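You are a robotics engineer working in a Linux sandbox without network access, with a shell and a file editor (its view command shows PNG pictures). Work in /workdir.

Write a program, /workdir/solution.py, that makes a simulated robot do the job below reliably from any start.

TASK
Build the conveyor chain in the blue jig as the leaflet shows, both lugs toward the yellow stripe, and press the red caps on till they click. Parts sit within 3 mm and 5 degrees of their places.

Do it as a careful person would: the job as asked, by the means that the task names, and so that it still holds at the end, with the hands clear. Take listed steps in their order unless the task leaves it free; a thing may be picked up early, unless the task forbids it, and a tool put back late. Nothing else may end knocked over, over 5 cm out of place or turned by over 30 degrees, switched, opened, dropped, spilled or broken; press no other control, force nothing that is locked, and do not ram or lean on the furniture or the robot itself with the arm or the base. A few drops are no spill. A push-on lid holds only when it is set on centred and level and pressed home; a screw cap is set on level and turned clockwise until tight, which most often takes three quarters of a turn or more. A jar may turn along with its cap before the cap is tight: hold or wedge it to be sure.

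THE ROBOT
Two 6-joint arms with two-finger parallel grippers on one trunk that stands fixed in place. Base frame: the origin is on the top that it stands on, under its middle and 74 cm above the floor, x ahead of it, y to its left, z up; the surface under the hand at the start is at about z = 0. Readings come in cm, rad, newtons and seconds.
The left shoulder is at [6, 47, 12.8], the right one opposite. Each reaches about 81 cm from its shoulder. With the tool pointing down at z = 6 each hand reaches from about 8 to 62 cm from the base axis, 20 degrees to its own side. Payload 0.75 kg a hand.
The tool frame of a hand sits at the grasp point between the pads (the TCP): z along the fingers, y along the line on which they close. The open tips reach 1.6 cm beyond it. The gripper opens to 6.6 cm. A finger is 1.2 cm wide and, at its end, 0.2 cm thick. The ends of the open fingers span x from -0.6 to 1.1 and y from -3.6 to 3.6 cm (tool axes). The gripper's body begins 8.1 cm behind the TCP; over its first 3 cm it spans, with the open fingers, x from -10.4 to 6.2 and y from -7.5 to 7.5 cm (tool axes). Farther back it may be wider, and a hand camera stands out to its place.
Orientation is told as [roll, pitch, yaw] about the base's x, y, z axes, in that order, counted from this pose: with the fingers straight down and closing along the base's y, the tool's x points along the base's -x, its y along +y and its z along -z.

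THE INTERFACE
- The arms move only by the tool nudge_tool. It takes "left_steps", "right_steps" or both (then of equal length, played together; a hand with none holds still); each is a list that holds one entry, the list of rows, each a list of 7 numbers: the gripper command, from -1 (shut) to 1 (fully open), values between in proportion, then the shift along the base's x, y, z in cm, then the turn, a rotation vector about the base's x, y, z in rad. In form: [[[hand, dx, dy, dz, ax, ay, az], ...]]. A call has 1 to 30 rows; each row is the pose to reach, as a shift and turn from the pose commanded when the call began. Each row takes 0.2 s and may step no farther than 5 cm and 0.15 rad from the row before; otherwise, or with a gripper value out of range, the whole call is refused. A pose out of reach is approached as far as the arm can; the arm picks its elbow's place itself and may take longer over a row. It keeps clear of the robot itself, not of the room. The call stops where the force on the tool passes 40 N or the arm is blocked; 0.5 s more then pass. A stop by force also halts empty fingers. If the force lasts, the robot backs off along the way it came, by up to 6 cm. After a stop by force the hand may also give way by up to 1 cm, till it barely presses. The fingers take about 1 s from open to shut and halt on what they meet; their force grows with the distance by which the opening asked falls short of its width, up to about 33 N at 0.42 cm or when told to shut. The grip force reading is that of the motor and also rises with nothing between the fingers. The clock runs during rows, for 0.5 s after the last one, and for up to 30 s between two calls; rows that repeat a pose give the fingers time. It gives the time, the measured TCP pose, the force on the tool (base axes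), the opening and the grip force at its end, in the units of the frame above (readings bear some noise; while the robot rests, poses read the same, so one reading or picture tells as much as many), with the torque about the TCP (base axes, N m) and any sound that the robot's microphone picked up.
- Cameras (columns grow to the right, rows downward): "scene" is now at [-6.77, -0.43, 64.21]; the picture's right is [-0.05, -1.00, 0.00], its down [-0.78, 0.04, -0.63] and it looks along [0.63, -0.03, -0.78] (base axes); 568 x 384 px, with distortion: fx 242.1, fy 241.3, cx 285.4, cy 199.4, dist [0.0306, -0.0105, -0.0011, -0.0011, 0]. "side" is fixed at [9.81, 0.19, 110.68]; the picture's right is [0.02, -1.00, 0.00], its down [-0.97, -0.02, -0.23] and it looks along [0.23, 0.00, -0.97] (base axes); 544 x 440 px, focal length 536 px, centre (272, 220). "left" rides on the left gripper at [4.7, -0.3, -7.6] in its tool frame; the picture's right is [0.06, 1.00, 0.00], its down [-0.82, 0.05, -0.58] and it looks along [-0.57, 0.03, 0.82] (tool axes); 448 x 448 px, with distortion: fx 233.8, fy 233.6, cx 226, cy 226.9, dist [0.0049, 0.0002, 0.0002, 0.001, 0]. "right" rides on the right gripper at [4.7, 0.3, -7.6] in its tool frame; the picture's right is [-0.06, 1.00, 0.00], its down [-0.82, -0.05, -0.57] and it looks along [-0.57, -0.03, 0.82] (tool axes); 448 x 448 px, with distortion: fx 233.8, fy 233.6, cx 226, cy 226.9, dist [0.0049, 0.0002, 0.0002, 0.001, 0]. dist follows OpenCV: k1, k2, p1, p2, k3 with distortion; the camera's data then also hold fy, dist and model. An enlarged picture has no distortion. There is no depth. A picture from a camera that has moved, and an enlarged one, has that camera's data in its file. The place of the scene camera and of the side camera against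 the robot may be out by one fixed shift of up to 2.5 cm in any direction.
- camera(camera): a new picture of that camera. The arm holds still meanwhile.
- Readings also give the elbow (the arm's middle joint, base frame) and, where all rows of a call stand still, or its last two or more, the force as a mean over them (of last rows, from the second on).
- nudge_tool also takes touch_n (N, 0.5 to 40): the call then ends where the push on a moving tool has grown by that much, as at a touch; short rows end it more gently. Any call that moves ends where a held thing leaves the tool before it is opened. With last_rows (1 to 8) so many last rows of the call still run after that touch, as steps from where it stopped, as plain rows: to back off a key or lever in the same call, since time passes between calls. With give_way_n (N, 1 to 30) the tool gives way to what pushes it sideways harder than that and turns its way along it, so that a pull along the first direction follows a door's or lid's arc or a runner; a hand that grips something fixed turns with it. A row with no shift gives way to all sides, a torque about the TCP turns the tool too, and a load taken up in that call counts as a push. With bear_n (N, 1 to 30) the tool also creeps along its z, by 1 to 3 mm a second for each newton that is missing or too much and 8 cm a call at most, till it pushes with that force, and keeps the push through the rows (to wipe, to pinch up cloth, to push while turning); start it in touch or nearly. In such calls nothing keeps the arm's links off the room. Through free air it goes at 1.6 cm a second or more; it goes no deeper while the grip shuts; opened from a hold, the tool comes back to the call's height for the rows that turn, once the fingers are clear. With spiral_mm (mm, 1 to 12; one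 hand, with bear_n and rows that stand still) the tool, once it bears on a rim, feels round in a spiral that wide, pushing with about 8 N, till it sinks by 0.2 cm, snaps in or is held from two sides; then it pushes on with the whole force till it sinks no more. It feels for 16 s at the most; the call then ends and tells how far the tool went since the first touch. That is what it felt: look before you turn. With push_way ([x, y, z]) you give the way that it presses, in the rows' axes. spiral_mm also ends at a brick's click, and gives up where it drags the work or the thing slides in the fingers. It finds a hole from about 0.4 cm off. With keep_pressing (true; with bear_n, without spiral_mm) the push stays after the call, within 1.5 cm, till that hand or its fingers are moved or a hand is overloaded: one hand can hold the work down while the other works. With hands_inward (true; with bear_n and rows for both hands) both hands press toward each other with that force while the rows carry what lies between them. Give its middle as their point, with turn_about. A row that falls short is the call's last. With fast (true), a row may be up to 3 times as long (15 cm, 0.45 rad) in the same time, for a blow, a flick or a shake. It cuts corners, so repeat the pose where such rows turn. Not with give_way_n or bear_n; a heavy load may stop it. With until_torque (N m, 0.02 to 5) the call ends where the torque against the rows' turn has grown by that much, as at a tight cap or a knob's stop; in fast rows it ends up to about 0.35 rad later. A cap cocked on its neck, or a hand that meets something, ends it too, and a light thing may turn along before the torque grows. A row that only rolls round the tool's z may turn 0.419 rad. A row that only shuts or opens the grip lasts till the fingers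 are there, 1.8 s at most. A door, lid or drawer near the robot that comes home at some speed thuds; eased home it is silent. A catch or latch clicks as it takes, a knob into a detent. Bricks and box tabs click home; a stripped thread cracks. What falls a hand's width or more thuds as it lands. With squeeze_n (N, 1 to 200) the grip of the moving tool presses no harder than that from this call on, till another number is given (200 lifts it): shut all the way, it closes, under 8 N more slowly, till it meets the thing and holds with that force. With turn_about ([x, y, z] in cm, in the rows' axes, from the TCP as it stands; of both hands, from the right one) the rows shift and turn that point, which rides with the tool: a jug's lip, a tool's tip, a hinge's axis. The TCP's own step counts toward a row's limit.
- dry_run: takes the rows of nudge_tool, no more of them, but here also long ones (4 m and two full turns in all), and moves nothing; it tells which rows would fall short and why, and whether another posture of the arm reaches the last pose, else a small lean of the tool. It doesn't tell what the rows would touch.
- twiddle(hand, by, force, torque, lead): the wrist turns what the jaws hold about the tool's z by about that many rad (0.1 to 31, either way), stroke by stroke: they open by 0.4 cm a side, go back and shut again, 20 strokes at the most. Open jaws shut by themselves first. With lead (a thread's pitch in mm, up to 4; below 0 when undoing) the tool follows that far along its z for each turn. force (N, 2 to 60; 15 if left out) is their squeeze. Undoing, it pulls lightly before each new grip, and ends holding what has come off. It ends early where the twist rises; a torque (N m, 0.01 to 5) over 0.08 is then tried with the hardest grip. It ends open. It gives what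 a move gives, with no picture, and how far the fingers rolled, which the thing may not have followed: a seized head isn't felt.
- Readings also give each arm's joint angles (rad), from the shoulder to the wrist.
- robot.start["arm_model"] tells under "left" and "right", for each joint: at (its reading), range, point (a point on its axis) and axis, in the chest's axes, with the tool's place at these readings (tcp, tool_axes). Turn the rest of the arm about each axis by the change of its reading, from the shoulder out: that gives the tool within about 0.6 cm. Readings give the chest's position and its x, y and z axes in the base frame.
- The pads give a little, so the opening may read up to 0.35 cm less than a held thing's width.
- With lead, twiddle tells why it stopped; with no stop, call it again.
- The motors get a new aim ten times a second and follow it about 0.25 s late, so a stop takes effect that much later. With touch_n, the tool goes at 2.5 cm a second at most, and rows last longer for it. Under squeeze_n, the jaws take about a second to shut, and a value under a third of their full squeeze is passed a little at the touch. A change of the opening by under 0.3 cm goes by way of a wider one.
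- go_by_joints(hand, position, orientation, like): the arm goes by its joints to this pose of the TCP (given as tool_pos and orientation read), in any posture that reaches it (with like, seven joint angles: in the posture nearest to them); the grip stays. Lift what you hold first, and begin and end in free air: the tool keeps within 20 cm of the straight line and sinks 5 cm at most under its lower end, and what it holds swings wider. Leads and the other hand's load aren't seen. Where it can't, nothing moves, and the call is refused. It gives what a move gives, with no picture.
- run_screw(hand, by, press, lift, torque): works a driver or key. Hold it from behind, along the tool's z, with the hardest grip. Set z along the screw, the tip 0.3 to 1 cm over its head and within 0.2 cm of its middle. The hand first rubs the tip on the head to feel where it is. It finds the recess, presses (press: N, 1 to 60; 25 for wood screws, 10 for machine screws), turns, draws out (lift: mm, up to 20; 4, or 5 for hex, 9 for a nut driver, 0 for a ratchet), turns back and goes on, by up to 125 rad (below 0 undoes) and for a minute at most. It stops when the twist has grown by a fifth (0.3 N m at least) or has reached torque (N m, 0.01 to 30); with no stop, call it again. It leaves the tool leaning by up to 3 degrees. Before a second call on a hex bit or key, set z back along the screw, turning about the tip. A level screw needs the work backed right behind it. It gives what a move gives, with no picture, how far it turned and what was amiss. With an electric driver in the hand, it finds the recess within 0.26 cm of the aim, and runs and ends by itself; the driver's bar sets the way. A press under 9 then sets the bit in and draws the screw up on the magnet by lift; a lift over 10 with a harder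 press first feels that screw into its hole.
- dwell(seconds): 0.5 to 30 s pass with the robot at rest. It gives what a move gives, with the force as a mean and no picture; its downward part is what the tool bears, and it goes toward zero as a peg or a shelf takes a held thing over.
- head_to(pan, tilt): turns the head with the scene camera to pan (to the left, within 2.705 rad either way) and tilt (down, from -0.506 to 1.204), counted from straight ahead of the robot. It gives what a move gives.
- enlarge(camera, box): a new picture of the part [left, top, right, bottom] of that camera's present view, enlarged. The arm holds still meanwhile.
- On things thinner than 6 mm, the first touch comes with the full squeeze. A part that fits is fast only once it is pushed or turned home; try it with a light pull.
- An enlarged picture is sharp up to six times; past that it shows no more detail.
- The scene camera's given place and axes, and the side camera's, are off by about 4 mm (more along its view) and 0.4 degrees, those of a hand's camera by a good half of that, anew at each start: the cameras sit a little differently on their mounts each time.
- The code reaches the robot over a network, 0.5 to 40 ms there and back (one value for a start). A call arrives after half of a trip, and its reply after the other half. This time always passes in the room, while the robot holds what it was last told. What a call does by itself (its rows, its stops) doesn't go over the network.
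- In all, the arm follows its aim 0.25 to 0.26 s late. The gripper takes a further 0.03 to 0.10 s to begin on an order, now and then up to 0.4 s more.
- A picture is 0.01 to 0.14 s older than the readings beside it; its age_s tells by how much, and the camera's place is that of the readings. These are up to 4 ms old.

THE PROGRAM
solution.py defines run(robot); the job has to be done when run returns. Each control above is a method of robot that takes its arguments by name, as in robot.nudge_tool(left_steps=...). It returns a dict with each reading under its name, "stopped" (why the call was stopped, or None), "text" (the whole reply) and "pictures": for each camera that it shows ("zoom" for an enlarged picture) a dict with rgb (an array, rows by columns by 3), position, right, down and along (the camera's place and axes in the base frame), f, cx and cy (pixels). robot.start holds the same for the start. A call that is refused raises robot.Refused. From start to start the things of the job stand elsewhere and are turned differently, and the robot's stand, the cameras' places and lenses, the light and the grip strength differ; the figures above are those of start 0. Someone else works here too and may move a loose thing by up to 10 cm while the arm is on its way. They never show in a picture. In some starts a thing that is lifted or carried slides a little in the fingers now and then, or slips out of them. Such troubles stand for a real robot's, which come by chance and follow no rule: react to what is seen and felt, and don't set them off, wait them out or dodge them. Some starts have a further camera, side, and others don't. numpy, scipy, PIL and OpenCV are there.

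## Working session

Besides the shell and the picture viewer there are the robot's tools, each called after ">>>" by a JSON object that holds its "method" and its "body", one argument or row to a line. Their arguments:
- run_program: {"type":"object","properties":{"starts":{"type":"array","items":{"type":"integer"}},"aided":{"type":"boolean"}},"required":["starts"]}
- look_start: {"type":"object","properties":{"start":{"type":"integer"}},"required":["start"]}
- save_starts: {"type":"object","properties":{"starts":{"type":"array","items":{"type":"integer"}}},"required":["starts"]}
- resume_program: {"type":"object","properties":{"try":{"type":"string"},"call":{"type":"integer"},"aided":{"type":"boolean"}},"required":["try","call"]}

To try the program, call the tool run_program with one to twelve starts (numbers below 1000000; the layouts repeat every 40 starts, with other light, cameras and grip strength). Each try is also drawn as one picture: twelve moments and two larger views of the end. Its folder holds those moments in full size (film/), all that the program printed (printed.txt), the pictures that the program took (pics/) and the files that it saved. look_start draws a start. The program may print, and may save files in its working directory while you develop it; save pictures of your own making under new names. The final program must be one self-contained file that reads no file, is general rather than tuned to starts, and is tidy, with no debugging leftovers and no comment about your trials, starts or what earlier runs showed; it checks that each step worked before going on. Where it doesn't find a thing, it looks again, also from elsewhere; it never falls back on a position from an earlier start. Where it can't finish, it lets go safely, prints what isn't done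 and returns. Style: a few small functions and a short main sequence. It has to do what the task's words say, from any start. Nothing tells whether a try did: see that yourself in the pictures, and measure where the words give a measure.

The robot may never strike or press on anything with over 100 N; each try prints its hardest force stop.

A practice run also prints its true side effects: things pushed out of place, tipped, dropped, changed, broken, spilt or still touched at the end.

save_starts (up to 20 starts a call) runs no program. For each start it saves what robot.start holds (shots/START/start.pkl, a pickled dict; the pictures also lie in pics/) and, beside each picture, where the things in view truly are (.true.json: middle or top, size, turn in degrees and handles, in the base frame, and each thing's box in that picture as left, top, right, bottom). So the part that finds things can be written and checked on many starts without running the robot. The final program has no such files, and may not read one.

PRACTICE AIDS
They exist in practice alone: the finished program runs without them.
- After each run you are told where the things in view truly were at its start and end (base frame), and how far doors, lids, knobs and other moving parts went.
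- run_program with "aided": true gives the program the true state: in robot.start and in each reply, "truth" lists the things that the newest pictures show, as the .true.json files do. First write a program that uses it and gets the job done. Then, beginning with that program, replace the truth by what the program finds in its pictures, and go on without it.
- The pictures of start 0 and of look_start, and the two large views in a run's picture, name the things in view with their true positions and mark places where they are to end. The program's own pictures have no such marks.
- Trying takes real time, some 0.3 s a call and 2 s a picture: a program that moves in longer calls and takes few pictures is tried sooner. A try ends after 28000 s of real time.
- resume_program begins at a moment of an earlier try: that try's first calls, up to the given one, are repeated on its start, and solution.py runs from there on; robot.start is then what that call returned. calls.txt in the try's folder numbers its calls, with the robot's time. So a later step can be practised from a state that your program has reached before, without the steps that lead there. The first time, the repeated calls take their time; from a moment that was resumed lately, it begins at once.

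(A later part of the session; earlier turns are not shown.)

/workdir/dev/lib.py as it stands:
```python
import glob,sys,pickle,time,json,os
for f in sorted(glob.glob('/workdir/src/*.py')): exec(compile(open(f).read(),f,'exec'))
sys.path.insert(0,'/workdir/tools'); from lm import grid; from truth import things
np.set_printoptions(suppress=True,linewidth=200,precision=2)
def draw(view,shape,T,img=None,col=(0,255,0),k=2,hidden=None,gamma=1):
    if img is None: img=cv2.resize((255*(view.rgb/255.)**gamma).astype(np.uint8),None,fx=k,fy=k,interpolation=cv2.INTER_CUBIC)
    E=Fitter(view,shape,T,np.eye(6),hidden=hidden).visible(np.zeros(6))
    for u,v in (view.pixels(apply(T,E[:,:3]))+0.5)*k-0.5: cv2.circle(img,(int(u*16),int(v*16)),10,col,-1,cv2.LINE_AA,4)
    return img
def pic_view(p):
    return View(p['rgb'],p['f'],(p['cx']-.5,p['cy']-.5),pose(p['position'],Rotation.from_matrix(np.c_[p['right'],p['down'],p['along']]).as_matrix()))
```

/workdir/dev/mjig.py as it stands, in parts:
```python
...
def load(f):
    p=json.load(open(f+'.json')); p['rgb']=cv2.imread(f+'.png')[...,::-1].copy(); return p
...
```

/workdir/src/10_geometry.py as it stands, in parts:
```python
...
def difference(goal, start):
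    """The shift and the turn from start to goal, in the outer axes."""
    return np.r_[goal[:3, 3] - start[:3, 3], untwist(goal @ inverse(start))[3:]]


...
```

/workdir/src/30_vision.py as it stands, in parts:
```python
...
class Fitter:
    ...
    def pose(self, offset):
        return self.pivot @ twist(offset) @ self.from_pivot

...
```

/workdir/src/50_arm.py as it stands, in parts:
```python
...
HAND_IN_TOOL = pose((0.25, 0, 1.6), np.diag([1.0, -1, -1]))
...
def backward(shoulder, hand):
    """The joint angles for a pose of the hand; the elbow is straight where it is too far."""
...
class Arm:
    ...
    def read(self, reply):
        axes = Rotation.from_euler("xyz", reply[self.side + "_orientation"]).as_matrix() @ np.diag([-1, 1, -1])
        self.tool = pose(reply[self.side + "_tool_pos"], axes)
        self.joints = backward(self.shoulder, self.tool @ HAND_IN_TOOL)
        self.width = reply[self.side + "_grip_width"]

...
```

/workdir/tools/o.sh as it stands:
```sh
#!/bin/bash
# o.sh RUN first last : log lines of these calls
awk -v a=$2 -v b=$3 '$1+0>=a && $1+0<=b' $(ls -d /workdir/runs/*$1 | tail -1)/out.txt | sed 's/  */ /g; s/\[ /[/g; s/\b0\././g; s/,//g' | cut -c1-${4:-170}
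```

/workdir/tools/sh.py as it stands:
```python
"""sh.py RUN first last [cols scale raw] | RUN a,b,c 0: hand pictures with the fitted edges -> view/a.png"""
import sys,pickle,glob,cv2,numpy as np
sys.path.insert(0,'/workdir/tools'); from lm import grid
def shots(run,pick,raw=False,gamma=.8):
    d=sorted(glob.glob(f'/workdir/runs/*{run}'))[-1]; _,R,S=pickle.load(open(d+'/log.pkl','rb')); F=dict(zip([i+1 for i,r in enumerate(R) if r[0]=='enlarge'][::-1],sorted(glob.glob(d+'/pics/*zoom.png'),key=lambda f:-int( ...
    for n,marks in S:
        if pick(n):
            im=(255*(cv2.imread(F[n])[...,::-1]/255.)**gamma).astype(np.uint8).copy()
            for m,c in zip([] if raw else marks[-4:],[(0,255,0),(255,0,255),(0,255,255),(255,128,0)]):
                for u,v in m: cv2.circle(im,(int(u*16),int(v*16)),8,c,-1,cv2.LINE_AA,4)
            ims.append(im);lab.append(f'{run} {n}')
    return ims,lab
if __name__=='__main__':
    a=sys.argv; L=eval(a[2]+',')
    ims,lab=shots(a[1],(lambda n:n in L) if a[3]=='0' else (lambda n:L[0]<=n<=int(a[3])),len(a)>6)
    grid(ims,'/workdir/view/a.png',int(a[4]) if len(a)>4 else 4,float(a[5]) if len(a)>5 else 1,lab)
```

```bash
cd /workdir && grep " X " runs/009_start0/out.txt | cut -c1-190
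```

```text
   3 X up 3 0 dc    0    0    0    0    0    0 dq  -0.2   0.0   0.4  -0.3  -8.6   2.0 lag  -6.1 -10.2 -14.7  -0.1   2.4   4.6 [-1.2, 2.3, 0.2]
   4 X dn 3 0 dc    0   60   40    0  -70    0 dq  -0.3  58.5  24.5  -1.8 -65.3  -0.3 lag  -5.8  -8.7   0.7   1.6  -2.2   4.9 [1.2, 0.0, 2.1]
   5 X 00 1 0 dc    0    0    0    0    0    0 dq   0.1  -0.5   2.5   0.0  -2.0   0.1 lag  -5.8  -8.2  -1.7   1.6  -0.2   4.9 [-0.1, -0.3, 2.3]
   6 X ik 1 0 dc    0   10    9    0  -19    0 dq  -0.8  10.0   6.4  -0.0 -16.4  -0.8 lag  -5.0  -8.2   0.9   1.7  -2.8   5.6 [1.0, -1.2, 2.4]
   7 X ik 1 0 dc    0   10    9    0  -19    0 dq  -0.3   7.9  13.1   1.7 -22.0   0.4 lag  -4.8  -6.1  -3.2  -0.1   0.2   5.2 [1.3, -1.2, 2.7]
   8 X 00 1 4 dc    0    0    0    0    0    0 dq   0.6   0.8   0.8  -1.7  -0.5   0.9 lag  -5.4  -6.9  -4.0   1.6   0.7   4.3 [1.5, -1.2, 2.9]
   9 X up 3 0 dc    0  -79  -57    0  107    0 dq  -1.0 -53.6 -46.7   0.5 108.4   0.7 lag  -4.4 -33.3 -15.3   1.1   0.3   3.6 [-0.1, -0.1, -3.4]
  10 X dn 3 0 dc    0   60   40    0  -70    0 dq   0.0  32.1  29.1   0.3 -72.0   2.3 lag  -4.4  -5.3  -4.4   0.9   2.3   1.3 [0.7, -0.2, 3.4]
  11 X 00 1 0 dc    0    0    0    0    0    0 dq   0.0   0.2   0.7  -0.0  -0.9   0.0 lag  -4.4  -5.5  -5.1   0.9   3.2   1.3 [1.1, -0.8, 2.8]
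  12 X ik 5 0 dc    0   10    9    0  -19    0 dq  -0.4   8.7  10.3   0.1 -19.0   1.6 lag  -4.0  -4.2  -6.4   0.8   3.2  -0.3 [0.0, -1.4, 2.2]
  13 X ik 5 0 dc    0   10    9    0  -19    0 dq   0.1   9.3   9.4   0.0 -18.7   0.1 lag  -4.1  -3.5  -6.9   0.8   2.9  -0.3 [1.4, -0.8, 2.7]
  14 X 00 1 4 dc    0    0    0    0    0    0 dq  -0.7   0.8   0.0   1.1   0.8  -0.9 lag  -3.4  -4.3  -6.9  -0.3   2.1   0.6 [2.0, -1.0, 3.0]
  15 X up 3 0 dc    0  -79  -57    0  107    0 dq  -0.1 -49.2 -50.8  -3.5 110.8   5.1 lag  -3.4 -35.1 -14.1   3.3  -0.7  -4.5 [-0.1, -0.3, -3.6]
  16 X dn 3 0 dc    0   60   40    0  -70    0 dq  -0.2  28.8  30.6   1.0 -74.4   0.2 lag  -3.2  -3.9  -4.6   2.3   3.6  -4.7 [0.4, -1.6, 2.2]
  17 X 00 1 0 dc    0    0    0    0    0    0 dq   0.1   0.8   0.1   0.0  -0.8   0.1 lag  -3.2  -4.7  -4.7   2.3   4.5  -4.7 [0.4, -1.5, 2.4]
  18 X sh 1 0 dc    0   14    0    0   -5    0 dq   0.6  17.3  -1.5  -1.0  -0.8   0.5 lag  -3.8  -8.0  -3.2   3.3   0.3  -5.2 [-1.1, 0.7, 1.3]
  19 X sh 1 0 dc    0   14    0    0   -5    0 dq  -0.5  16.8  -0.8   1.2  -1.3  -1.1 lag  -3.3 -10.8  -2.4   2.1  -3.3  -4.1 [-1.7, 1.8, 1.2]
  20 X 00 1 4 dc    0    0    0    0    0    0 dq  -0.1  -0.3   1.5  -0.0  -1.2  -0.0 lag  -3.3 -10.6  -3.9   2.1  -2.1  -4.1 [-1.7, 2.0, 1.3]
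  21 X up 3 0 dc    0  -87  -40    0   79    0 dq   0.1 -64.9 -27.9  -0.1  79.7   0.3 lag  -3.4 -33.7 -16.0   2.2  -1.8  -4.4 [-0.1, -0.3, -3.5]
  22 X dn 3 0 dc    0   60   40    0  -70    0 dq   0.4  33.8  25.9  -1.8 -71.6   1.1 lag  -3.8  -7.5  -1.9   4.0  -0.2  -5.5 [0.4, -1.1, 1.8]
  23 X 00 1 0 dc    0    0    0    0    0    0 dq  -0.1  -0.5   3.5  -0.0  -3.0  -0.1 lag  -3.7  -7.0  -5.4   4.0   2.8  -5.4 [0.4, -1.2, 2.7]
  24 X sh 5 0 dc    0   14    0    0   -5    0 dq  -0.6  15.1   2.9   0.9  -1.9  -1.1 lag  -3.1  -8.1  -8.3   3.1  -0.3  -4.3 [-1.7, 2.5, 0.8]
  25 X sh 5 0 dc    0   14    0    0   -5    0 dq  -0.6   9.2  -1.1   1.1 -10.0  -0.7 lag  -2.5  -3.3  -7.2   2.0   4.7  -3.6 [0.5, -0.1, 3.4]
  26 X 00 1 4 dc    0    0    0    0    0    0 dq   0.6   0.7   2.9  -1.1  -1.7   0.7 lag  -3.1  -4.0 -10.1   3.1   6.4  -4.3 [1.0, -1.8, 2.1]
  27 X up 3 0 dc    0  -87  -40    0   79    0 dq  -0.7 -61.7 -28.2   2.1  80.1  -0.9 lag  -2.4 -30.4 -22.0   1.1   6.3  -3.4 [0.4, -0.8, -3.0]
  28 X dn 3 0 dc    0   60   40    0  -70    0 dq   0.2  31.8  29.0  -0.2 -70.2   0.5 lag  -2.6  -2.2 -10.9   1.2   6.5  -3.9 [1.2, -0.8, 2.2]
  29 X 00 1 0 dc    0    0    0    0    0    0 dq  -0.1   0.6   0.4   0.5  -0.2  -0.2 lag  -2.5  -2.8 -11.4   0.7   6.7  -3.7 [0.9, -1.1, 2.6]
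  30 X ik 1 0 dc    0   10    9    0  -19    0 dq   0.2  12.5   4.1  -1.7 -15.5   0.5 lag  -2.7  -5.2  -6.5   2.4   3.2  -4.2 [1.4, -0.8, 2.3]
  31 X ik 1 0 dc    0   10    9    0  -19    0 dq  -0.0  10.4   8.8   1.1 -21.1  -0.2 lag  -2.7  -5.7  -6.3   1.2   5.3  -4.0 [0.7, -0.8, 2.8]
  32 X 00 1 4 dc    0    0    0    0    0    0 dq   0.4   1.3  -0.4  -1.1   1.1   0.6 lag  -3.1  -7.0  -5.9   2.4   4.3  -4.6 [0.7, 0.0, 2.2]
  33 X up 3 0 dc    0  -79  -57    0  107    0 dq  -0.7 -56.5 -41.4   0.8 104.6  -1.1 lag  -2.4 -30.4 -22.5   1.6   7.7  -3.5 [0.6, 0.1, -3.8]
  34 X dn 3 0 dc    0   60   40    0  -70    0 dq   0.4  33.8  23.8  -0.8 -64.2   0.7 lag  -2.8  -4.2  -6.3   2.4   2.0  -4.2 [2.1, -0.9, 2.5]
  35 X 00 1 0 dc    0    0    0    0    0    0 dq  -0.1   0.0   2.7  -0.0  -2.7  -0.0 lag  -2.7  -4.3  -8.9   2.4   4.6  -4.1 [0.8, -1.4, 3.5]
  36 X ik 5 0 dc    0   10    9    0  -19    0 dq   0.3  11.8   3.5   0.0 -15.3   0.3 lag  -3.0  -6.1  -3.4   2.4   0.9  -4.5 [0.0, -1.4, 2.1]
  37 X ik 5 0 dc    0   10    9    0  -19    0 dq  -0.4  11.9  13.3   0.5 -20.8  -0.5 lag  -2.6  -8.0  -7.7   1.9   2.7  -3.9 [-0.8, 2.2, 1.5]
  38 X 00 1 4 dc    0    0    0    0    0    0 dq  -0.2   1.4  -1.2   0.3   2.1  -0.3 lag  -2.4  -9.4  -6.5   1.6   0.6  -3.7 [-1.3, 1.4, 1.9]
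  39 X up 3 0 dc    0  -79  -57    0  107    0 dq  -0.9 -53.8 -50.9   2.7 108.9  -1.4 lag  -1.5 -35.6 -13.6  -1.1  -0.2  -2.2 [1.8, -1.7, -2.5]
  40 X dn 3 0 dc    0   60   40    0  -70    0 dq  -0.1  30.2  30.4  -1.8 -72.5   0.4 lag  -1.4  -5.8  -3.9   0.7   2.3  -2.6 [1.1, -0.4, 3.1]
  41 X 00 1 0 dc    0    0    0    0    0    0 dq   0.0   0.7   2.3  -0.0  -2.9   0.0 lag  -1.4  -6.5  -6.2   0.7   5.3  -2.6 [0.4, -0.9, 2.8]
  42 X sh 1 0 dc    0   14    0    0   -5    0 dq   0.7  15.5  -1.1  -0.4   1.5   0.4 lag  -2.1  -8.0  -5.1   1.2  -1.2  -3.0 [-1.8, 1.7, 2.2]
  43 X sh 1 0 dc    0   14    0    0   -5    0 dq  -0.3  13.1   5.3   0.1  -9.0  -0.6 lag  -1.7  -7.1 -10.4   1.0   2.8  -2.4 [-1.9, 4.2, 0.0]
  44 X 00 1 4 dc    0    0    0    0    0    0 dq   0.1   3.1  -1.9  -0.3   3.8   0.1 lag  -1.9 -10.1  -8.5   1.4  -1.0  -2.5 [-2.1, 4.0, -0.2]
  45 X up 3 0 dc    0  -87  -40    0   79    0 dq   0.3 -64.5 -32.0  -2.0  78.8   0.9 lag  -2.2 -33.6 -16.5   3.3   0.2  -3.3 [-0.2, 0.4, -3.8]
  46 X dn 3 0 dc    0   60   40    0  -70    0 dq  -0.3  31.4  28.4   2.1 -73.1  -0.1 lag  -1.9  -5.0  -4.9   1.3   3.3  -3.2 [1.0, -0.8, 2.1]
  47 X 00 1 0 dc    0    0    0    0    0    0 dq  -0.1   0.4  -0.0  -0.0  -0.4  -0.1 lag  -1.8  -5.5  -4.8   1.3   3.7  -3.1 [0.8, -1.4, 2.6]
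  48 X sh 5 0 dc    0   14    0    0   -5    0 dq   0.1  15.5   4.3   0.1  -3.2  -0.2 lag  -1.9  -7.0  -9.1   1.2   1.9  -2.9 [-1.6, 1.6, 1.9]
  49 X sh 5 0 dc    0   14    0    0   -5    0 dq  -0.0  16.5   3.1  -0.2  -1.6   0.5 lag  -1.9  -9.4 -12.3   1.3  -1.6  -3.4 [-3.3, 6.8, -0.8]
  50 X 00 1 4 dc    0    0    0    0    0    0 dq   0.2   2.2  -0.8  -0.6   1.4   0.2 lag  -2.1 -11.6 -11.5   1.9  -2.9  -3.6 [-4.1, 6.5, -0.1]
  51 X up 3 0 dc    0  -87  -40    0   79    0 dq  -1.2 -72.7 -25.6   2.8  67.9  -1.8 lag  -0.9 -26.9 -25.8  -0.8   9.2  -1.8 [1.5, -2.0, -2.3]
  52 X dn 3 0 dc    0   60   40    0  -70    0 dq   0.9  34.9  25.1  -2.1 -66.9   1.3 lag  -1.7  -1.8 -10.9   1.3   6.1  -3.0 [0.7, -1.7, 2.2]
  53 X 00 1 0 dc    0    0    0    0    0    0 dq  -0.4   0.7   0.3   0.5  -0.1  -0.5 lag  -1.3  -2.5 -11.1   0.7   6.2  -2.5 [0.8, -1.7, 3.1]
  54 X ik 1 0 dc    0   10    9    0  -19    0 dq   0.0  11.4   7.7  -0.0 -19.0   0.0 lag  -1.3  -3.8  -9.8   0.7   6.2  -2.6 [1.1, -1.2, 1.7]
  55 X ik 1 0 dc    0   10    9    0  -19    0 dq   0.7   8.5   9.3  -1.1 -19.5   1.0 lag  -2.1  -2.3 -10.1   1.8   6.7  -3.6 [0.7, -1.0, 2.2]
  56 X 00 1 4 dc    0    0    0    0    0    0 dq  -1.0   1.9  -1.1   1.6   1.7  -1.4 lag  -1.1  -4.2  -9.1   0.2   5.0  -2.2 [0.6, 0.2, 2.7]
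  57 X up 3 0 dc    0  -79  -57    0  107    0 dq   0.3 -53.0 -44.8  -0.9 105.6   0.3 lag  -1.4 -31.2 -22.3   1.1   7.5  -2.5 [0.3, -0.8, -2.8]
  58 X dn 3 0 dc    0   60   40    0  -70    0 dq  -0.3  31.6  26.7   0.4 -66.9  -0.1 lag  -1.1  -2.8  -9.0   0.7   4.3  -2.3 [1.4, -1.6, 2.1]
  59 X 00 1 0 dc    0    0    0    0    0    0 dq   0.0   0.3   0.9  -0.0  -1.2   0.0 lag  -1.1  -3.0  -9.9   0.7   5.5  -2.3 [0.9, -2.0, 3.4]
  60 X ik 5 0 dc    0   10    9    0  -19    0 dq   0.6  11.5   6.8  -1.1 -16.4   0.8 lag  -1.8  -4.5  -7.7   1.9   2.9  -3.1 [1.5, -0.8, 2.7]
  61 X ik 5 0 dc    0   10    9    0  -19    0 dq  -1.0  11.2   5.1   1.7 -17.4  -1.3 lag  -0.7  -5.8  -3.8   0.2   1.2  -1.8 [0.4, -0.9, 2.3]
  62 X 00 1 4 dc    0    0    0    0    0    0 dq   1.3   0.0   3.0  -2.2  -2.8   1.7 lag  -2.0  -5.8  -6.8   2.4   4.1  -3.5 [1.0, -1.7, 1.9]
  63 X up 3 0 dc    0  -79  -57    0  107    0 dq  -0.9 -55.5 -40.7   2.4 105.4  -1.6 lag  -1.1 -30.3 -24.1   0.0   6.7  -1.9 [0.4, 0.4, -4.6]
  64 X dn 3 0 dc    0   60   40    0  -70    0 dq  -1.1  30.3  28.8   0.9 -70.4  -1.0 lag   0.0  -0.6 -12.9  -0.9   7.1  -0.9 [1.8, -0.9, 2.3]
  65 X 00 1 0 dc    0    0    0    0    0    0 dq   0.0   0.3   0.9   0.0  -1.2  -0.0 lag   0.0  -0.9 -13.8  -0.9   8.3  -0.9 [0.5, -2.0, 2.6]
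  66 X sh 1 0 dc    0   14    0    0   -5    0 dq   1.0  17.2   0.0  -1.5  -3.1   2.0 lag  -1.0  -4.1 -13.8   0.6   6.4  -2.9 [-1.2, 2.0, 1.7]
  67 X sh 1 0 dc    0   14    0    0   -5    0 dq  -0.1  12.3   0.1  -2.1  -6.3  -0.9 lag  -0.8  -2.4 -13.9   2.7   7.8  -2.0 [1.0, -0.1, 3.2]
  68 X 00 1 4 dc    0    0    0    0    0    0 dq   0.1   3.4  -1.1  -0.0   1.3   0.0 lag  -1.0  -5.8 -12.8   2.7   6.4  -2.0 [-0.6, 2.1, 1.7]
  69 X up 3 0 dc    0  -87  -40    0   79    0 dq   0.0 -62.5 -29.5   2.7  79.6  -0.2 lag  -1.0 -31.2 -23.3   0.0   6.8  -1.9 [-0.1, 0.4, -2.8]
  70 X dn 3 0 dc    0   60   40    0  -70    0 dq  -0.2  33.6  25.6   0.4 -67.9  -0.0 lag  -0.8  -4.9  -8.9  -0.3   4.7  -1.8 [0.7, 0.2, 2.0]
  71 X 00 1 0 dc    0    0    0    0    0    0 dq  -0.3   1.9  -0.7   0.3   1.0   0.6 lag  -0.5  -6.8  -8.2  -0.6   3.6  -2.5 [-0.5, 1.2, 1.6]
  72 X sh 5 0 dc    0   14    0    0   -5    0 dq   0.3  16.0   4.5  -0.7  -3.3   1.0 lag  -0.8  -8.8 -12.7   0.1   2.0  -3.4 [-3.1, 4.6, -0.3]
  73 X sh 5 0 dc    0   14    0    0   -5    0 dq  -0.4   6.3   1.5   0.6 -14.2  -0.4 lag  -0.4  -1.1 -14.2  -0.5  11.2  -3.1 [0.9, -0.7, 2.1]
  74 X 00 1 4 dc    0    0    0    0    0    0 dq  -0.2  -0.4   2.0  -0.0  -1.6  -0.2 lag  -0.1  -0.7 -16.2  -0.5  12.8  -2.8 [1.6, -0.6, 2.8]
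  75 X w4 1 0 dc    0    0    0    0    5    0 dq   0.5   8.2  -0.3  -2.5  13.9   0.3 lag  -0.6  -9.0 -15.9   1.9   3.9  -3.1 [-3.9, 7.0, -0.6]
  76 X w4 1 0 dc    0    0    0    0    5    0 dq   0.1  -0.3   0.5   0.0  -0.2   0.1 lag  -0.7  -8.7 -16.4   1.9   9.1  -3.2 [-3.5, 5.5, -1.0]
  77 X w4 1 0 dc    0    0    0    0    5    0 dq  -0.7   0.1  -0.7   0.7  10.8  -1.2 lag  -0.0  -8.8 -15.7   1.3   3.2  -2.0 [-2.5, 3.9, -0.1]
  78 X w4 1 0 dc    0    0    0    0   -5    0 dq   0.7   3.0  -1.4  -1.1  -3.3  -0.1 lag  -0.7 -11.8 -14.3   2.4   1.5  -1.9 [-1.8, 1.6, -1.0]
  79 X w4 1 0 dc    0    0    0    0   -5    0 dq  -0.5  -0.2  -0.2   0.1  -3.2   0.6 lag  -0.2 -11.6 -14.2   2.3  -0.3  -2.5 [-3.0, 4.2, 0.0]
  80 X w4 1 0 dc    0    0    0    0   -5    0 dq   0.5   0.5  -0.1  -0.7  -7.0   0.9 lag  -0.7 -12.1 -14.0   3.0   1.8  -3.4 [-0.4, 1.5, 1.4]
  81 X w4 1 0 dc    0    0    0    0    3    0 dq   0.0   0.0   0.0   0.0   0.0   0.0 lag  -0.7 -12.1 -14.0   3.0   4.8  -3.4 [0.0, 1.1, -0.1]
  82 X w4 1 0 dc    0    0    0    0    3    0 dq  -0.1   0.4  -0.3  -0.0  -0.1  -0.1 lag  -0.6 -12.4 -13.7   3.1   7.8  -3.3 [1.7, -3.1, 0.9]
  83 X w4 1 0 dc    0    0    0    0    3    0 dq  -0.2  -0.5   0.6   0.6  10.1  -1.7 lag  -0.4 -12.0 -14.4   2.4   0.8  -1.7 [-2.6, 4.8, -1.5]
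  84 X w4 1 0 dc    0    0    0    0   -3    0 dq   0.1   0.7  -1.2  -0.1  -5.3   1.4 lag  -0.5 -12.7 -13.2   2.6   3.1  -3.0 [-1.2, 1.4, 1.3]
  85 X w4 1 0 dc    0    0    0    0   -3    0 dq   0.3  -1.3   2.5  -0.3  -3.4  -0.6 lag  -0.8 -11.4 -15.7   2.9   3.5  -2.4 [-0.5, 0.8, 0.4]
  86 X w4 1 0 dc    0    0    0    0   -3    0 dq   0.0   0.0   0.0   0.0   0.0   0.0 lag  -0.8 -11.4 -15.7   2.9   0.5  -2.4 [-2.7, 3.6, 0.0]
  87 X w3 1 0 dc    0    0    0    5    0    0 dq  -0.3   1.2  -2.3   8.5  -4.4  -0.6 lag  -0.5 -12.6 -13.4  -0.7   4.8  -1.9 [0.8, -0.1, 0.0]
  88 X w3 1 0 dc    0    0    0    5    0    0 dq   0.4   0.1  -0.2   0.0   0.1   0.4 lag  -1.0 -12.7 -13.2   4.3   4.7  -2.3 [0.2, -0.8, 1.3]
  89 X w3 1 0 dc    0    0    0    5    0    0 dq   0.0   0.1   0.2   0.0  -0.3  -0.0 lag  -1.0 -12.8 -13.4   9.3   5.0  -2.3 [0.0, 0.5, 0.2]
  90 X w3 1 0 dc    0    0    0   -5    0    0 dq   0.0   0.0   0.0   0.0   0.0   0.0 lag  -1.0 -12.8 -13.4   4.3   5.0  -2.3 [0.6, 0.1, -0.2]
  91 X w3 1 0 dc    0    0    0   -5    0    0 dq   0.0   0.0   0.0   0.0   0.0   0.0 lag  -1.0 -12.8 -13.4  -0.7   5.0  -2.3 [-0.2, 1.0, 0.1]
  92 X w3 1 0 dc    0    0    0   -5    0    0 dq  -0.8   0.4  -0.1  -1.8   4.4  -0.6 lag  -0.2 -13.1 -13.3  -3.9   0.6  -1.7 [-3.7, 5.1, -1.7]
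  93 X w3 1 0 dc    0    0    0    3    0    0 dq  -0.1   0.3  -0.5  -0.0   0.2  -0.1 lag  -0.1 -13.4 -12.8  -0.9   0.4  -1.6 [-3.9, 5.1, -1.7]
  94 X w3 1 0 dc    0    0    0    3    0    0 dq  -0.1  -1.0   1.6   0.2  -2.0  -1.1 lag   0.0 -12.4 -14.4   1.9   2.4  -0.5 [-3.6, 4.2, -0.5]
  95 X w3 1 0 dc    0    0    0    3    0    0 dq   0.3   1.7  -3.0   0.3   3.6   0.2 lag  -0.3 -14.1 -11.4   4.6  -1.2  -0.7 [-3.6, 5.2, -1.3]
  96 X w3 1 0 dc    0    0    0   -3    0    0 dq   0.1   0.5  -0.9   0.0   0.3   0.1 lag  -0.4 -14.6 -10.6   1.6  -1.5  -0.8 [-1.6, 2.1, -1.0]
  97 X w3 1 0 dc    0    0    0   -3    0    0 dq  -0.1   0.3  -0.5  -0.0   0.2  -0.1 lag  -0.3 -14.9 -10.1  -1.4  -1.7  -0.7 [-1.8, 4.0, -0.6]
  98 X w3 1 0 dc    0    0    0   -3    0    0 dq   0.1  -2.6   4.1  -6.9  -6.6   2.5 lag  -0.4 -12.3 -14.2   2.5   4.9  -3.1 [-1.4, 0.7, 0.7]
  99 X w0 1 0 dc    5    0    0    0    0    0 dq   0.2   1.1  -1.8   3.0  -0.0  -2.3 lag   4.5 -13.4 -12.3  -0.5   4.9  -0.8 [1.0, -2.9, 1.3]
 100 X w0 1 0 dc    5    0    0    0    0    0 dq   1.9   0.9  -1.5  -1.7   1.7   0.2 lag   7.6 -14.3 -10.8   1.2   3.3  -1.0 [-2.1, 2.8, -0.9]
 101 X w0 1 0 dc    5    0    0    0    0    0 dq   5.5  -0.4   0.4   2.7   0.6  -1.9 lag   7.0 -13.9 -11.2  -1.5   2.6   1.0 [-1.2, -0.9, 0.2]
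 102 X w0 1 0 dc   -5    0    0    0    0    0 dq   0.2   0.2  -0.4   0.0   0.1   0.2 lag   1.8 -14.1 -10.9  -1.5   2.5   0.8 [0.4, -1.6, 0.9]
 103 X w0 1 0 dc   -5    0    0    0    0    0 dq   0.6  -0.7   1.6  -3.7   2.6   1.1 lag  -3.7 -13.4 -12.5   2.2  -0.1  -0.3 [-3.1, 5.7, -1.1]
 104 X w0 1 0 dc   -5    0    0    0    0    0 dq  -3.0  -0.4   0.7   0.6  -6.7  -0.8 lag  -5.8 -13.0 -13.2   1.6   6.6   0.6 [1.6, -1.1, 1.7]
 105 X w0 1 0 dc    3    0    0    0    0    0 dq  -0.1   0.3  -0.5  -0.0   0.2  -0.1 lag  -2.7 -13.3 -12.7   1.6   6.4   0.7 [1.6, -2.4, 1.2]
 106 X w0 1 0 dc    3    0    0    0    0    0 dq   0.2  -0.5   1.1   1.0  -1.2   2.0 lag   0.2 -12.9 -13.8   0.6   7.6  -1.3 [-0.3, -1.8, 0.7]
 107 X w0 1 0 dc    3    0    0    0    0    0 dq   0.1   1.0  -1.7   0.0   0.7   0.1 lag   3.1 -13.9 -12.1   0.6   6.9  -1.4 [3.5, -4.4, 0.9]
 108 X w0 1 0 dc   -3    0    0    0    0    0 dq  -0.1  -0.4   1.1  -0.0  -0.6  -0.0 lag   0.1 -13.4 -13.2   0.6   7.5  -1.4 [2.3, -3.5, 1.6]
 109 X w0 1 0 dc   -3    0    0    0    0    0 dq   0.1  -0.0   0.0  -0.1  -0.0  -1.9 lag  -2.9 -13.4 -13.2   0.7   7.5   0.6 [1.2, -1.4, 1.0]
 110 X w0 1 0 dc   -3    0    0    0    0    0 dq  -0.3  -0.4   0.9  -1.5   2.9  -0.1 lag  -5.6 -13.0 -14.0   2.2   4.6   0.7 [-1.8, 2.7, 0.2]
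```

```bash
cd /workdir && cat > dev/j3.py <<'E'
exec(open('/workdir/dev/lib.py').read())
start,R,S=pickle.load(open('runs/009_start0/log.pkl','rb'))
sh=np.array([6,47,12.8]); prev=None
print(R[80][2]['text'])
for i,(n,o,r) in enumerate(R):
    axes = Rotation.from_euler("xyz", r["left_orientation"]).as_matrix() @ np.diag([-1, 1, -1])
    T=pose(r['left_tool_pos'],axes); q=backward(sh,T@HAND_IN_TOOL); j=np.array(r['left_joint angles'])
    if prev is not None and i>=72:
        row=np.array(o['left_steps'][0][-1][1:])
        print(i+1,np.round(1000*(j-prev[1])).astype(int), 'cmd',np.round(row*[10,10,10,1000,1000,1000],1),'got',np.round(difference(T,prev[2])*[10,10,10,1000,1000,1000],1))
    prev=q,j,T
E
python dev/j3.py
```

```text
time: 94.9
left_tool_pos: [33.14, 7.51, 9.19]
left_orientation: [-0.042, 0.059, -1.545]
left_contact_force: [0.0, 1.1, -0.1]
left_ft_torque: [0.09, 0.01, -0.01]
left_grip_width: 6.59
left_finger_force: 0.0
left_joint angles: [0.967, 0.522, 0.0, 1.274, 0.002, 1.417, -0.576]
left_elbow: [17.4, 30.42, 35.8]
right_tool_pos: [21.98, -38.26, 25.11]
right_orientation: [0.012, -0.007, -0.005]
right_contact_force: [0.4, 0.3, -0.5]
right_ft_torque: [-0.02, -0.02, -0.01]
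right_grip_width: 6.59
right_finger_force: 0.1
right_joint angles: [0.492, -0.59, 0.0, 2.026, 0.009, 1.695, 0.496]
right_elbow: [-4.31, -52.51, 40.99]
left joints allow a turn about the tool's z of: [2.443, -3.491]
chest position: [-0.02, -0.02, 12.81]
chest axes: [[1.0, 0.0, 0.0], [0.0, 1.0, 0.0], [0.0, 0.0, 1.0]]
head pan, tilt: [-0.047, 0.894]
73 [  0   5   0   2   0 -16   0] cmd [ 0.4 -0.6 -6.8  7.4  5.1 -0. ] got [ 1.2 -1.9 -3.6 -4.9 -4.1 -0.2]
74 [0 0 0 2 0 0 0] cmd [0. 0. 0. 0. 0. 0.] got [-0.2  0.1 -0.4  0.   0.   0. ]
75 [ 0  9  0  0  2 13  0] cmd [-0.6  0.8  0.1  4.1  2.8 -0. ] got [-1.9  2.3 -3.7 16.6 14.4  0.7]
76 [0 0 0 0 0 1 0] cmd [-0.6  0.8  0.1  4.1  2.8  0. ] got [0.  0.1 0.  0.  0.  0. ]
77 [ 0  0  0 -2  0 11  0] cmd [-0.6  0.8  0.1  4.1  2.8 -0. ] got [-1.3  1.5  0.3  8.9  5.2  0.3]
78 [ 0  2  0  0  0 -5  0] cmd [ 0.6 -0.8 -0.1 -4.1 -2.8  0. ] got [ 0.6 -0.7 -1.1 -2.  -0.1  1. ]
79 [ 0  0  0  0  0 -4  0] cmd [ 0.6 -0.8 -0.1 -4.1 -2.8 -0. ] got [ 0.2 -0.7  0.1 -2.9 -2.1 -1.1]
80 [ 0  0  0  0  0 -7  0] cmd [ 0.6 -0.8 -0.1 -4.1 -2.8  0. ] got [ 0.9 -1.1 -0.3 -5.9 -3.1 -0.2]
81 [0 0 0 0 0 0 0] cmd [-0.3  0.5  0.   2.5  1.7 -0. ] got [0. 0. 0. 0. 0. 0.]
82 [0 0 0 0 0 0 0] cmd [-0.3  0.5  0.   2.5  1.7  0. ] got [ 0.  -0.1 -0.1  0.   0.   0. ]
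83 [ 0  0  0  0  0 11  0] cmd [-0.3  0.5  0.   2.5  1.7 -0. ] got [-1.2  1.8  0.2  8.9  5.2  1.3]
84 [ 0  0  0  0  0 -7  0] cmd [ 0.3 -0.5 -0.  -2.5 -1.7  0. ] got [ 0.8 -1.1 -0.1 -4.9 -3.1 -1.2]
85 [0 0 0 0 0 0 0] cmd [ 0.3 -0.5 -0.  -2.5 -1.7 -0. ] got [ 0.1  0.  -0.1 -2.  -1.1  0.9]
86 [0 0 0 0 0 0 0] cmd [ 0.3 -0.5 -0.  -2.5 -1.7  0. ] got [0. 0. 0. 0. 0. 0.]
87 [ 0  2  0  0 -7 -6  0] cmd [ 0.8  0.6  0.   2.8 -4.  -1. ] got [  2.1  -0.3   0.    0.3 -10.   -1.6]
88 [ 0  0  0  0  0 -1  0] cmd [ 0.8  0.6  0.   2.8 -4.  -1. ] got [0.2 0.1 0.  0.  0.  0. ]
89 [ 0  0  0  0 -2  0  0] cmd [ 0.8  0.6  0.   2.8 -4.  -1. ] got [ 0.   0.  -0.1  0.   0.   0. ]
90 [0 0 0 0 0 0 0] cmd [-0.8 -0.6 -0.  -2.8  4.   1. ] got [0. 0. 0. 0. 0. 0.]
91 [0 0 0 0 0 0 0] cmd [-0.8 -0.6 -0.  -2.8  4.   1. ] got [0. 0. 0. 0. 0. 0.]
92 [0 0 0 0 4 5 0] cmd [-0.8 -0.6 -0.  -2.8  4.   1. ] got [-1.1  0.3 -0.1  2.9  4.1  0.2]
93 [0 0 0 0 0 0 0] cmd [ 0.5  0.3  0.   1.7 -2.4 -0.6] got [ 0.  -0.1  0.   0.   0.   0. ]
94 [0 0 0 0 0 0 0] cmd [ 0.5  0.3  0.   1.7 -2.4 -0.6] got [ 0.   0.   0.  -1.  -1.   0.9]
95 [ 0  0  0  0 -2  0  0] cmd [ 0.5  0.3  0.   1.7 -2.4 -0.6] got [0.2 0.1 0.1 2.  1.1 0.1]
96 [ 0  0  0 -2  0  0  0] cmd [-0.5 -0.3 -0.  -1.7  2.4  0.6] got [ 0.1 -0.1  0.   0.   0.   0. ]
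97 [2 0 0 0 0 0 0] cmd [-0.5 -0.3 -0.  -1.7  2.4  0.6] got [ 0.  -0.1  0.   0.   0.   0. ]
98 [ 0  0  0  0  7 -2  0] cmd [-0.5 -0.3 -0.  -1.7  2.4  0.6] got [-0.9 -1.   0.  -8.1  2.8 -0.8]
99 [-2  0  0  0 -2 -3  2] cmd [2.  1.4 0.  0.  0.  5. ] got [ 0.8  0.   0.   1.1 -3.   1.8]
100 [0 0 0 2 0 1 0] cmd [ 2.   1.4  0.  -0.  -0.   5. ] got [ 0.5  0.3  0.  -0.1  2.   2.1]
101 [-7  0  0  0 -2  0  0] cmd [2.  1.4 0.  0.  0.  5. ] got [ 2.5  2.   0.1  2.1 -1.9  6.9]
102 [ 0  0  0 -2  0  0  0] cmd [-2.  -1.4  0.  -0.  -0.  -5. ] got [0.1 0.  0.  0.  0.  0. ]
103 [0 0 0 2 2 4 0] cmd [-2.  -1.4  0.   0.   0.  -5. ] got [-0.9  0.5 -0.1  0.8  5.   0.3]
104 [ 2  0  0 -2  2 -5  0] cmd [-2.  -1.4  0.  -0.  -0.  -5. ] got [-0.4 -1.7 -0.1 -4.9 -4.2 -2.2]
105 [ 0  0  0  0  0 -2  0] cmd [ 1.2  0.8  0.   0.  -0.   3. ] got [ 0.  -0.1  0.   0.   0.   0. ]
106 [ 0  0  0  2 -2  0  0] cmd [ 1.2  0.8  0.  -0.  -0.   3. ] got [ 0.2  0.2 -0.1  0.  -1.  -2.1]
107 [0 0 0 0 0 0 0] cmd [ 1.2  0.8  0.  -0.  -0.   3. ] got [ 0.2 -0.2  0.   0.   0.   0. ]
108 [0 0 0 0 0 0 0] cmd [-1.2 -0.8  0.   0.   0.  -3. ] got [-0.1  0.1 -0.1  0.   0.   0. ]
109 [0 0 0 0 0 0 2] cmd [-1.2 -0.8  0.   0.   0.  -3. ] got [ 0.  0.  0. -0.  0.  2.]
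110 [ 0  0  0  0  2  3 -2] cmd [-1.2 -0.8  0.  -0.   0.  -3. ] got [-0.8  0.4  0.   1.9  3.1  0.2]
```

```bash
cd /workdir && cat > dev/j3.py <<'E'
exec(open('/workdir/dev/lib.py').read())
start,R,S=pickle.load(open('runs/009_start0/log.pkl','rb'))
for off in (3,4):
  for i in range(off,75,6):
    r=R[i-1][2]; print(i,r['left_tool_pos'],r['left_orientation'],r['left_joint angles'])
print([k for k in R[5][2]]); print([k for k in start])
E
python dev/j3.py
```

```text
3 [33.1, 8.13, 14.68] [-0.012, 0.019, -1.531] [0.962, 0.433, 0.0, 1.234, 0.0, 1.497, -0.569]
9 [33.0, 8.09, 13.57] [-0.027, 0.04, -1.534] [0.963, 0.454, 0.0, 1.237, 0.0, 1.497, -0.569]
15 [32.93, 8.03, 13.52] [-0.03, 0.04, -1.543] [0.965, 0.459, 0.0, 1.232, 0.003, 1.503, -0.578]
21 [32.91, 8.1, 13.53] [-0.03, 0.042, -1.543] [0.965, 0.456, 0.0, 1.237, 0.002, 1.501, -0.578]
27 [32.9, 8.07, 13.51] [-0.026, 0.038, -1.543] [0.965, 0.454, 0.0, 1.241, 0.0, 1.494, -0.578]
33 [32.9, 8.05, 13.49] [-0.026, 0.037, -1.543] [0.965, 0.452, 0.0, 1.243, 0.0, 1.492, -0.578]
39 [32.94, 8.01, 13.51] [-0.026, 0.042, -1.543] [0.967, 0.457, 0.0, 1.236, 0.0, 1.499, -0.576]
45 [32.86, 8.03, 13.52] [-0.03, 0.04, -1.543] [0.967, 0.457, 0.0, 1.236, 0.002, 1.501, -0.576]
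51 [32.85, 8.08, 13.56] [-0.023, 0.037, -1.543] [0.967, 0.45, 0.0, 1.244, 0.0, 1.491, -0.576]
57 [32.87, 8.03, 13.46] [-0.026, 0.038, -1.543] [0.967, 0.454, 0.0, 1.243, 0.0, 1.494, -0.576]
63 [32.84, 8.08, 13.45] [-0.026, 0.04, -1.543] [0.967, 0.452, 0.0, 1.244, 0.0, 1.492, -0.576]
69 [32.85, 8.06, 13.43] [-0.026, 0.04, -1.543] [0.967, 0.454, 0.0, 1.243, 0.0, 1.494, -0.576]
4 [33.47, 7.51, 11.13] [-0.023, 0.033, -1.531] [0.963, 0.49, 0.0, 1.26, 0.0, 1.431, -0.569]
10 [33.41, 7.51, 11.14] [-0.021, 0.031, -1.536] [0.963, 0.487, 0.0, 1.265, 0.0, 1.428, -0.572]
16 [33.35, 7.44, 11.2] [-0.021, 0.028, -1.543] [0.965, 0.487, 0.0, 1.262, 0.002, 1.428, -0.578]
22 [33.34, 7.45, 11.11] [-0.025, 0.031, -1.543] [0.965, 0.489, 0.0, 1.264, 0.002, 1.429, -0.578]
28 [33.29, 7.52, 11.1] [-0.021, 0.03, -1.543] [0.965, 0.485, 0.0, 1.271, 0.002, 1.424, -0.578]
34 [33.29, 7.49, 11.14] [-0.023, 0.031, -1.543] [0.965, 0.487, 0.0, 1.267, 0.002, 1.428, -0.578]
40 [33.3, 7.42, 11.13] [-0.021, 0.031, -1.543] [0.967, 0.489, 0.0, 1.264, 0.002, 1.428, -0.578]
46 [33.31, 7.43, 11.14] [-0.021, 0.03, -1.543] [0.967, 0.487, 0.0, 1.265, 0.0, 1.428, -0.578]
52 [33.25, 7.5, 11.12] [-0.021, 0.03, -1.543] [0.967, 0.485, 0.0, 1.271, 0.0, 1.424, -0.578]
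58 [33.24, 7.48, 11.13] [-0.021, 0.031, -1.543] [0.967, 0.485, 0.0, 1.269, 0.0, 1.426, -0.576]
64 [33.2, 7.5, 11.12] [-0.019, 0.031, -1.543] [0.967, 0.483, 0.0, 1.272, 0.0, 1.422, -0.576]
70 [33.25, 7.48, 11.03] [-0.021, 0.033, -1.543] [0.967, 0.487, 0.0, 1.269, -0.002, 1.426, -0.576]
['stopped', 'text', 'time', 'left_tool_pos', 'left_orientation', 'left_contact_force', 'left_ft_torque', 'left_grip_width', 'left_finger_force', 'left_joint angles', 'left_elbow', 'right_tool_pos', 'right_orientation', 'right_contact_force', 'right_ft_torque', 'right_grip_width', 'right_finger_force', 'right_joint angles', 'right_elbow', "left joints allow a turn about the tool's z of", 'chest position', 'chest axes', 'head pan, tilt', 'pictures']
['stopped', 'text', 'time', 'left_tool_pos', 'left_orientation', 'left_contact_force', 'left_ft_torque', 'left_grip_width', 'left_finger_force', 'left_joint angles', 'left_elbow', 'right_tool_pos', 'right_orientation', 'right_contact_force', 'right_ft_torque', 'right_grip_width', 'right_finger_force', 'right_joint angles', 'right_elbow', 'chest position', 'chest axes', 'head pan, tilt', 'pictures', 'arm_model']
```

```bash
cd /workdir && grep -n "PART cap" runs/008_start0/out.txt; bash tools/o.sh 008_start0 470 560 150 | grep -v "move"
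```

```text
550: 460 PART cap -1.50 [16.14  3.06  0.  ] left 0.02 [ 0. 90.  0.]
594: 493 PART cap -0.50 [30.59 -3.02  0.  ] left 0.14 [ 10. 345.  60.]
640: 528 PART cap 0.50 [18.98 -9.51  0.  ] right 0.13 [ 10. 255. 120.]
681: 559 PART cap 1.50 [ 39.54 -35.84   0.  ] right 0.02 [  0. 105.   0.]
 473 l grip 626.40 [16.14 2.95 .47] w 1.56 F [-1.1 2.2 3.1]
 477 fit see_held 46 .98 [.02 -.01 -.06 .06 -.24 -. ] z 6.94
 477 fit learn 535 .70 [-.08 .17 .1 .05 1.25 .19] z .10
 479 fit see_held 46 .97 [. . -. .05 -.14 . ] z 6.09
 479 fit insert 493 .67 [-.01 -.06 -.03 .25 .12 .07] z .11
 482 rel [-.02 .17 .63 .51 .11 .01]
 483 rel [-.05 .24 .27 .58 .28 -.01]
 484 l insert 643.30 [36.36 13.37 5.54] w 1.56 F [2.5 -4.6 7.8]
 484 press 5 [-.06 .24 .28 .58 .38 -.12]
 485 l insert 644.50 [36.34 13.39 5.52] w 1.56 F [3.1 -4.2 10.7]
 485 press 10 [-.04 .22 .26 .58 .44 -.13]
 486 l insert 645.60 [36.33 13.4 5.51] w 1.56 F [2.6 -5.1 16.9]
 486 press 15 [-.03 .21 .25 .7 .55 -.19]
 487 l insert 646.80 [36.32 13.4 5.49] w 1.56 F [2.7 -4.8 20.4]
 487 press 20 [-.02 .21 .23 .7 .55 -.19]
 488 l insert 647.90 [36.3 13.49 5.08] w 1.60 F [3.7 -5.7 22.2]
 488 press 25 [-. .12 -.17 .31 .5 -.2 ]
 489 l insert 649.20 [36.29 13.5 5.12] w 1.60 F [-.1 -1.0 -2.0]
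 491 l grip 650.40 [36.28 13.43 5.14] w 2.50 F [3.1 -3.4 1.2]
 493 fit insert 680 .68 [.01 .04 -. -.26 -.09 -.17] z .07
 493 fit insert 68 .87 [.15 -. .31 .36 -1.53 . ] z 5.13
 493 SEATED cap -1.50 [.17 -.06 .31 .36 -1.53 . ] .87
 493 PART cap -.50 [30.59 -3.02 . ] left .14 [10. 345. 60.]
 498 fit learn 68 .77 [.1 -.05 .1 -.36 -.9 -.02] z .10
 500 fit pick 68 .72 [.02 . -.12 -.99 -.03 .02] z -.03
 505 l grip 671.10 [30.67 -3.05 .28] w 1.60 F [-1.4 2.7 3.0]
 509 fit see_held 49 .87 [-.05 -. -.09 .53 .02 -.28] z 7.96
 509 fit learn 1114 .57 [-.16 .14 -.09 -.24 1.67 .03] z -.07
 514 fit see_held 49 .88 [.02 . .01 -.01 -.67 .01] z 6.14
 514 fit insert 969 .52 [.05 .03 -.04 -.19 .37 -.03] z -.10
 517 rel [.43 -.19 1.26 -.65 -.97 .01]
 518 rel [.73 -.32 .95 -1.12 -1.95 -.11]
 519 l insert 687.30 [36.73 6.5 5.94] w 1.60 F [1.7 -2.0 6.8]
 519 press 5 [.57 -.23 .94 -1.11 -1.49 .06]
 520 l insert 688.50 [36.72 6.65 5.85] w 1.60 F [3.7 -2.8 11.4]
 520 press 10 [.52 -.09 .85 -.91 -1.2 .22]
 521 l insert 689.60 [36.55 6.78 5.32] w 1.60 F [4.1 -3.9 15.1]
 521 press 15 [.33 .01 .31 -.52 -.42 .28]
 522 l insert 690.70 [36.53 6.79 5.26] w 1.60 F [4.0 -5.9 18.7]
 522 press 20 [.31 .01 .24 -.49 -.31 .28]
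 523 l insert 691.90 [36.42 6.83 5.11] w 1.60 F [2.9 -3.5 22.3]
 523 press 25 [.2 .03 .09 -.36 -.05 .31]
 524 l insert 693.20 [36.45 6.86 5.13] w 1.60 F [-2.3 1.6 .6]
 526 l grip 694.40 [36.42 6.9 5.2 ] w 2.50 F [-1.9 2.3 -1.2]
 528 fit insert 897 .53 [-.04 . .05 .09 -.29 .03] z -.05
 528 fit insert 69 .85 [-.17 -. .5 2.06 -1.03 .03] z 5.18
 528 SEATED cap -.50 [.11 -.02 .5 2.06 -1.03 .03] .85
 528 PART cap .50 [18.98 -9.51 . ] right .13 [10. 255. 120.]
 534 fit learn 68 .78 [-.05 .17 .26 -.83 .74 -.05] z .27
 537 fit pick 69 .71 [-.03 -.1 -.2 -.28 .63 -.01] z .04
 541 r grip 716.30 [18.92 -9.53 .3 ] w 1.60 F [1.4 1.4 4.9]
 545 fit see_held 47 .81 [-.01 .02 -.09 .77 -.41 -.33] z 6.40
 545 fit learn 948 .52 [-.25 .1 -.03 -.49 1.28 .11] z -.06
 548 rel [.1 -.16 .7 -.48 . -.04]
 549 rel [.09 -.21 .35 -.9 -.08 .06]
 550 r insert 730.80 [36.2 .76 5.42] w 1.60 F [-2.1 -4.1 4.2]
 550 press 5 [.11 -.19 .35 -.8 -.11 -.05]
 551 r insert 732.00 [36.14 .74 5.38] w 1.60 F [1.5 -.2 10.7]
 551 press 10 [.14 -.13 .31 -.59 -.5 -.18]
 552 r insert 733.10 [36.1 .74 5.36] w 1.60 F [5.7 7.0 18.2]
 552 press 15 [.16 -.1 .29 -.63 -.66 -.15]
 553 r insert 734.20 [36.03 .68 5.06] w 1.60 F [2.4 1.3 19.7]
 553 press 20 [.17 -.02 -.01 -.16 -.89 -.31]
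 554 r insert 735.40 [35.96 .59 4.63] w 1.56 F [7.4 12.0 27.3]
 554 press 25 [.16 .09 -.44 .23 -.98 -.31]
 555 r insert 736.70 [35.95 .61 4.64] w 1.56 F [2.4 3.7 1.1]
 557 r grip 737.90 [35.79 .75 4.67] w 2.46 F [.5 2.3 1.0]
 559 fit insert 958 .53 [.01 -.01 .02 .13 .07 .03] z -.03
 559 fit insert 68 .80 [-.16 -.06 .35 1.66 1.33 -.03] z 5.10
 559 SEATED cap .50 [.12 .03 .35 1.66 1.33 -.03] .80
 559 PART cap 1.50 [39.54 -35.84 . ] right .02 [. 105. .]
```

```bash
cd /workdir && python tools/sh.py 008_start0 479,500,509,514,545,559 0 3 1 && python - <<'E'
import cv2; print(cv2.imread('/workdir/view/a.png').shape)
E
```

```text
(896, 1344, 3)
```

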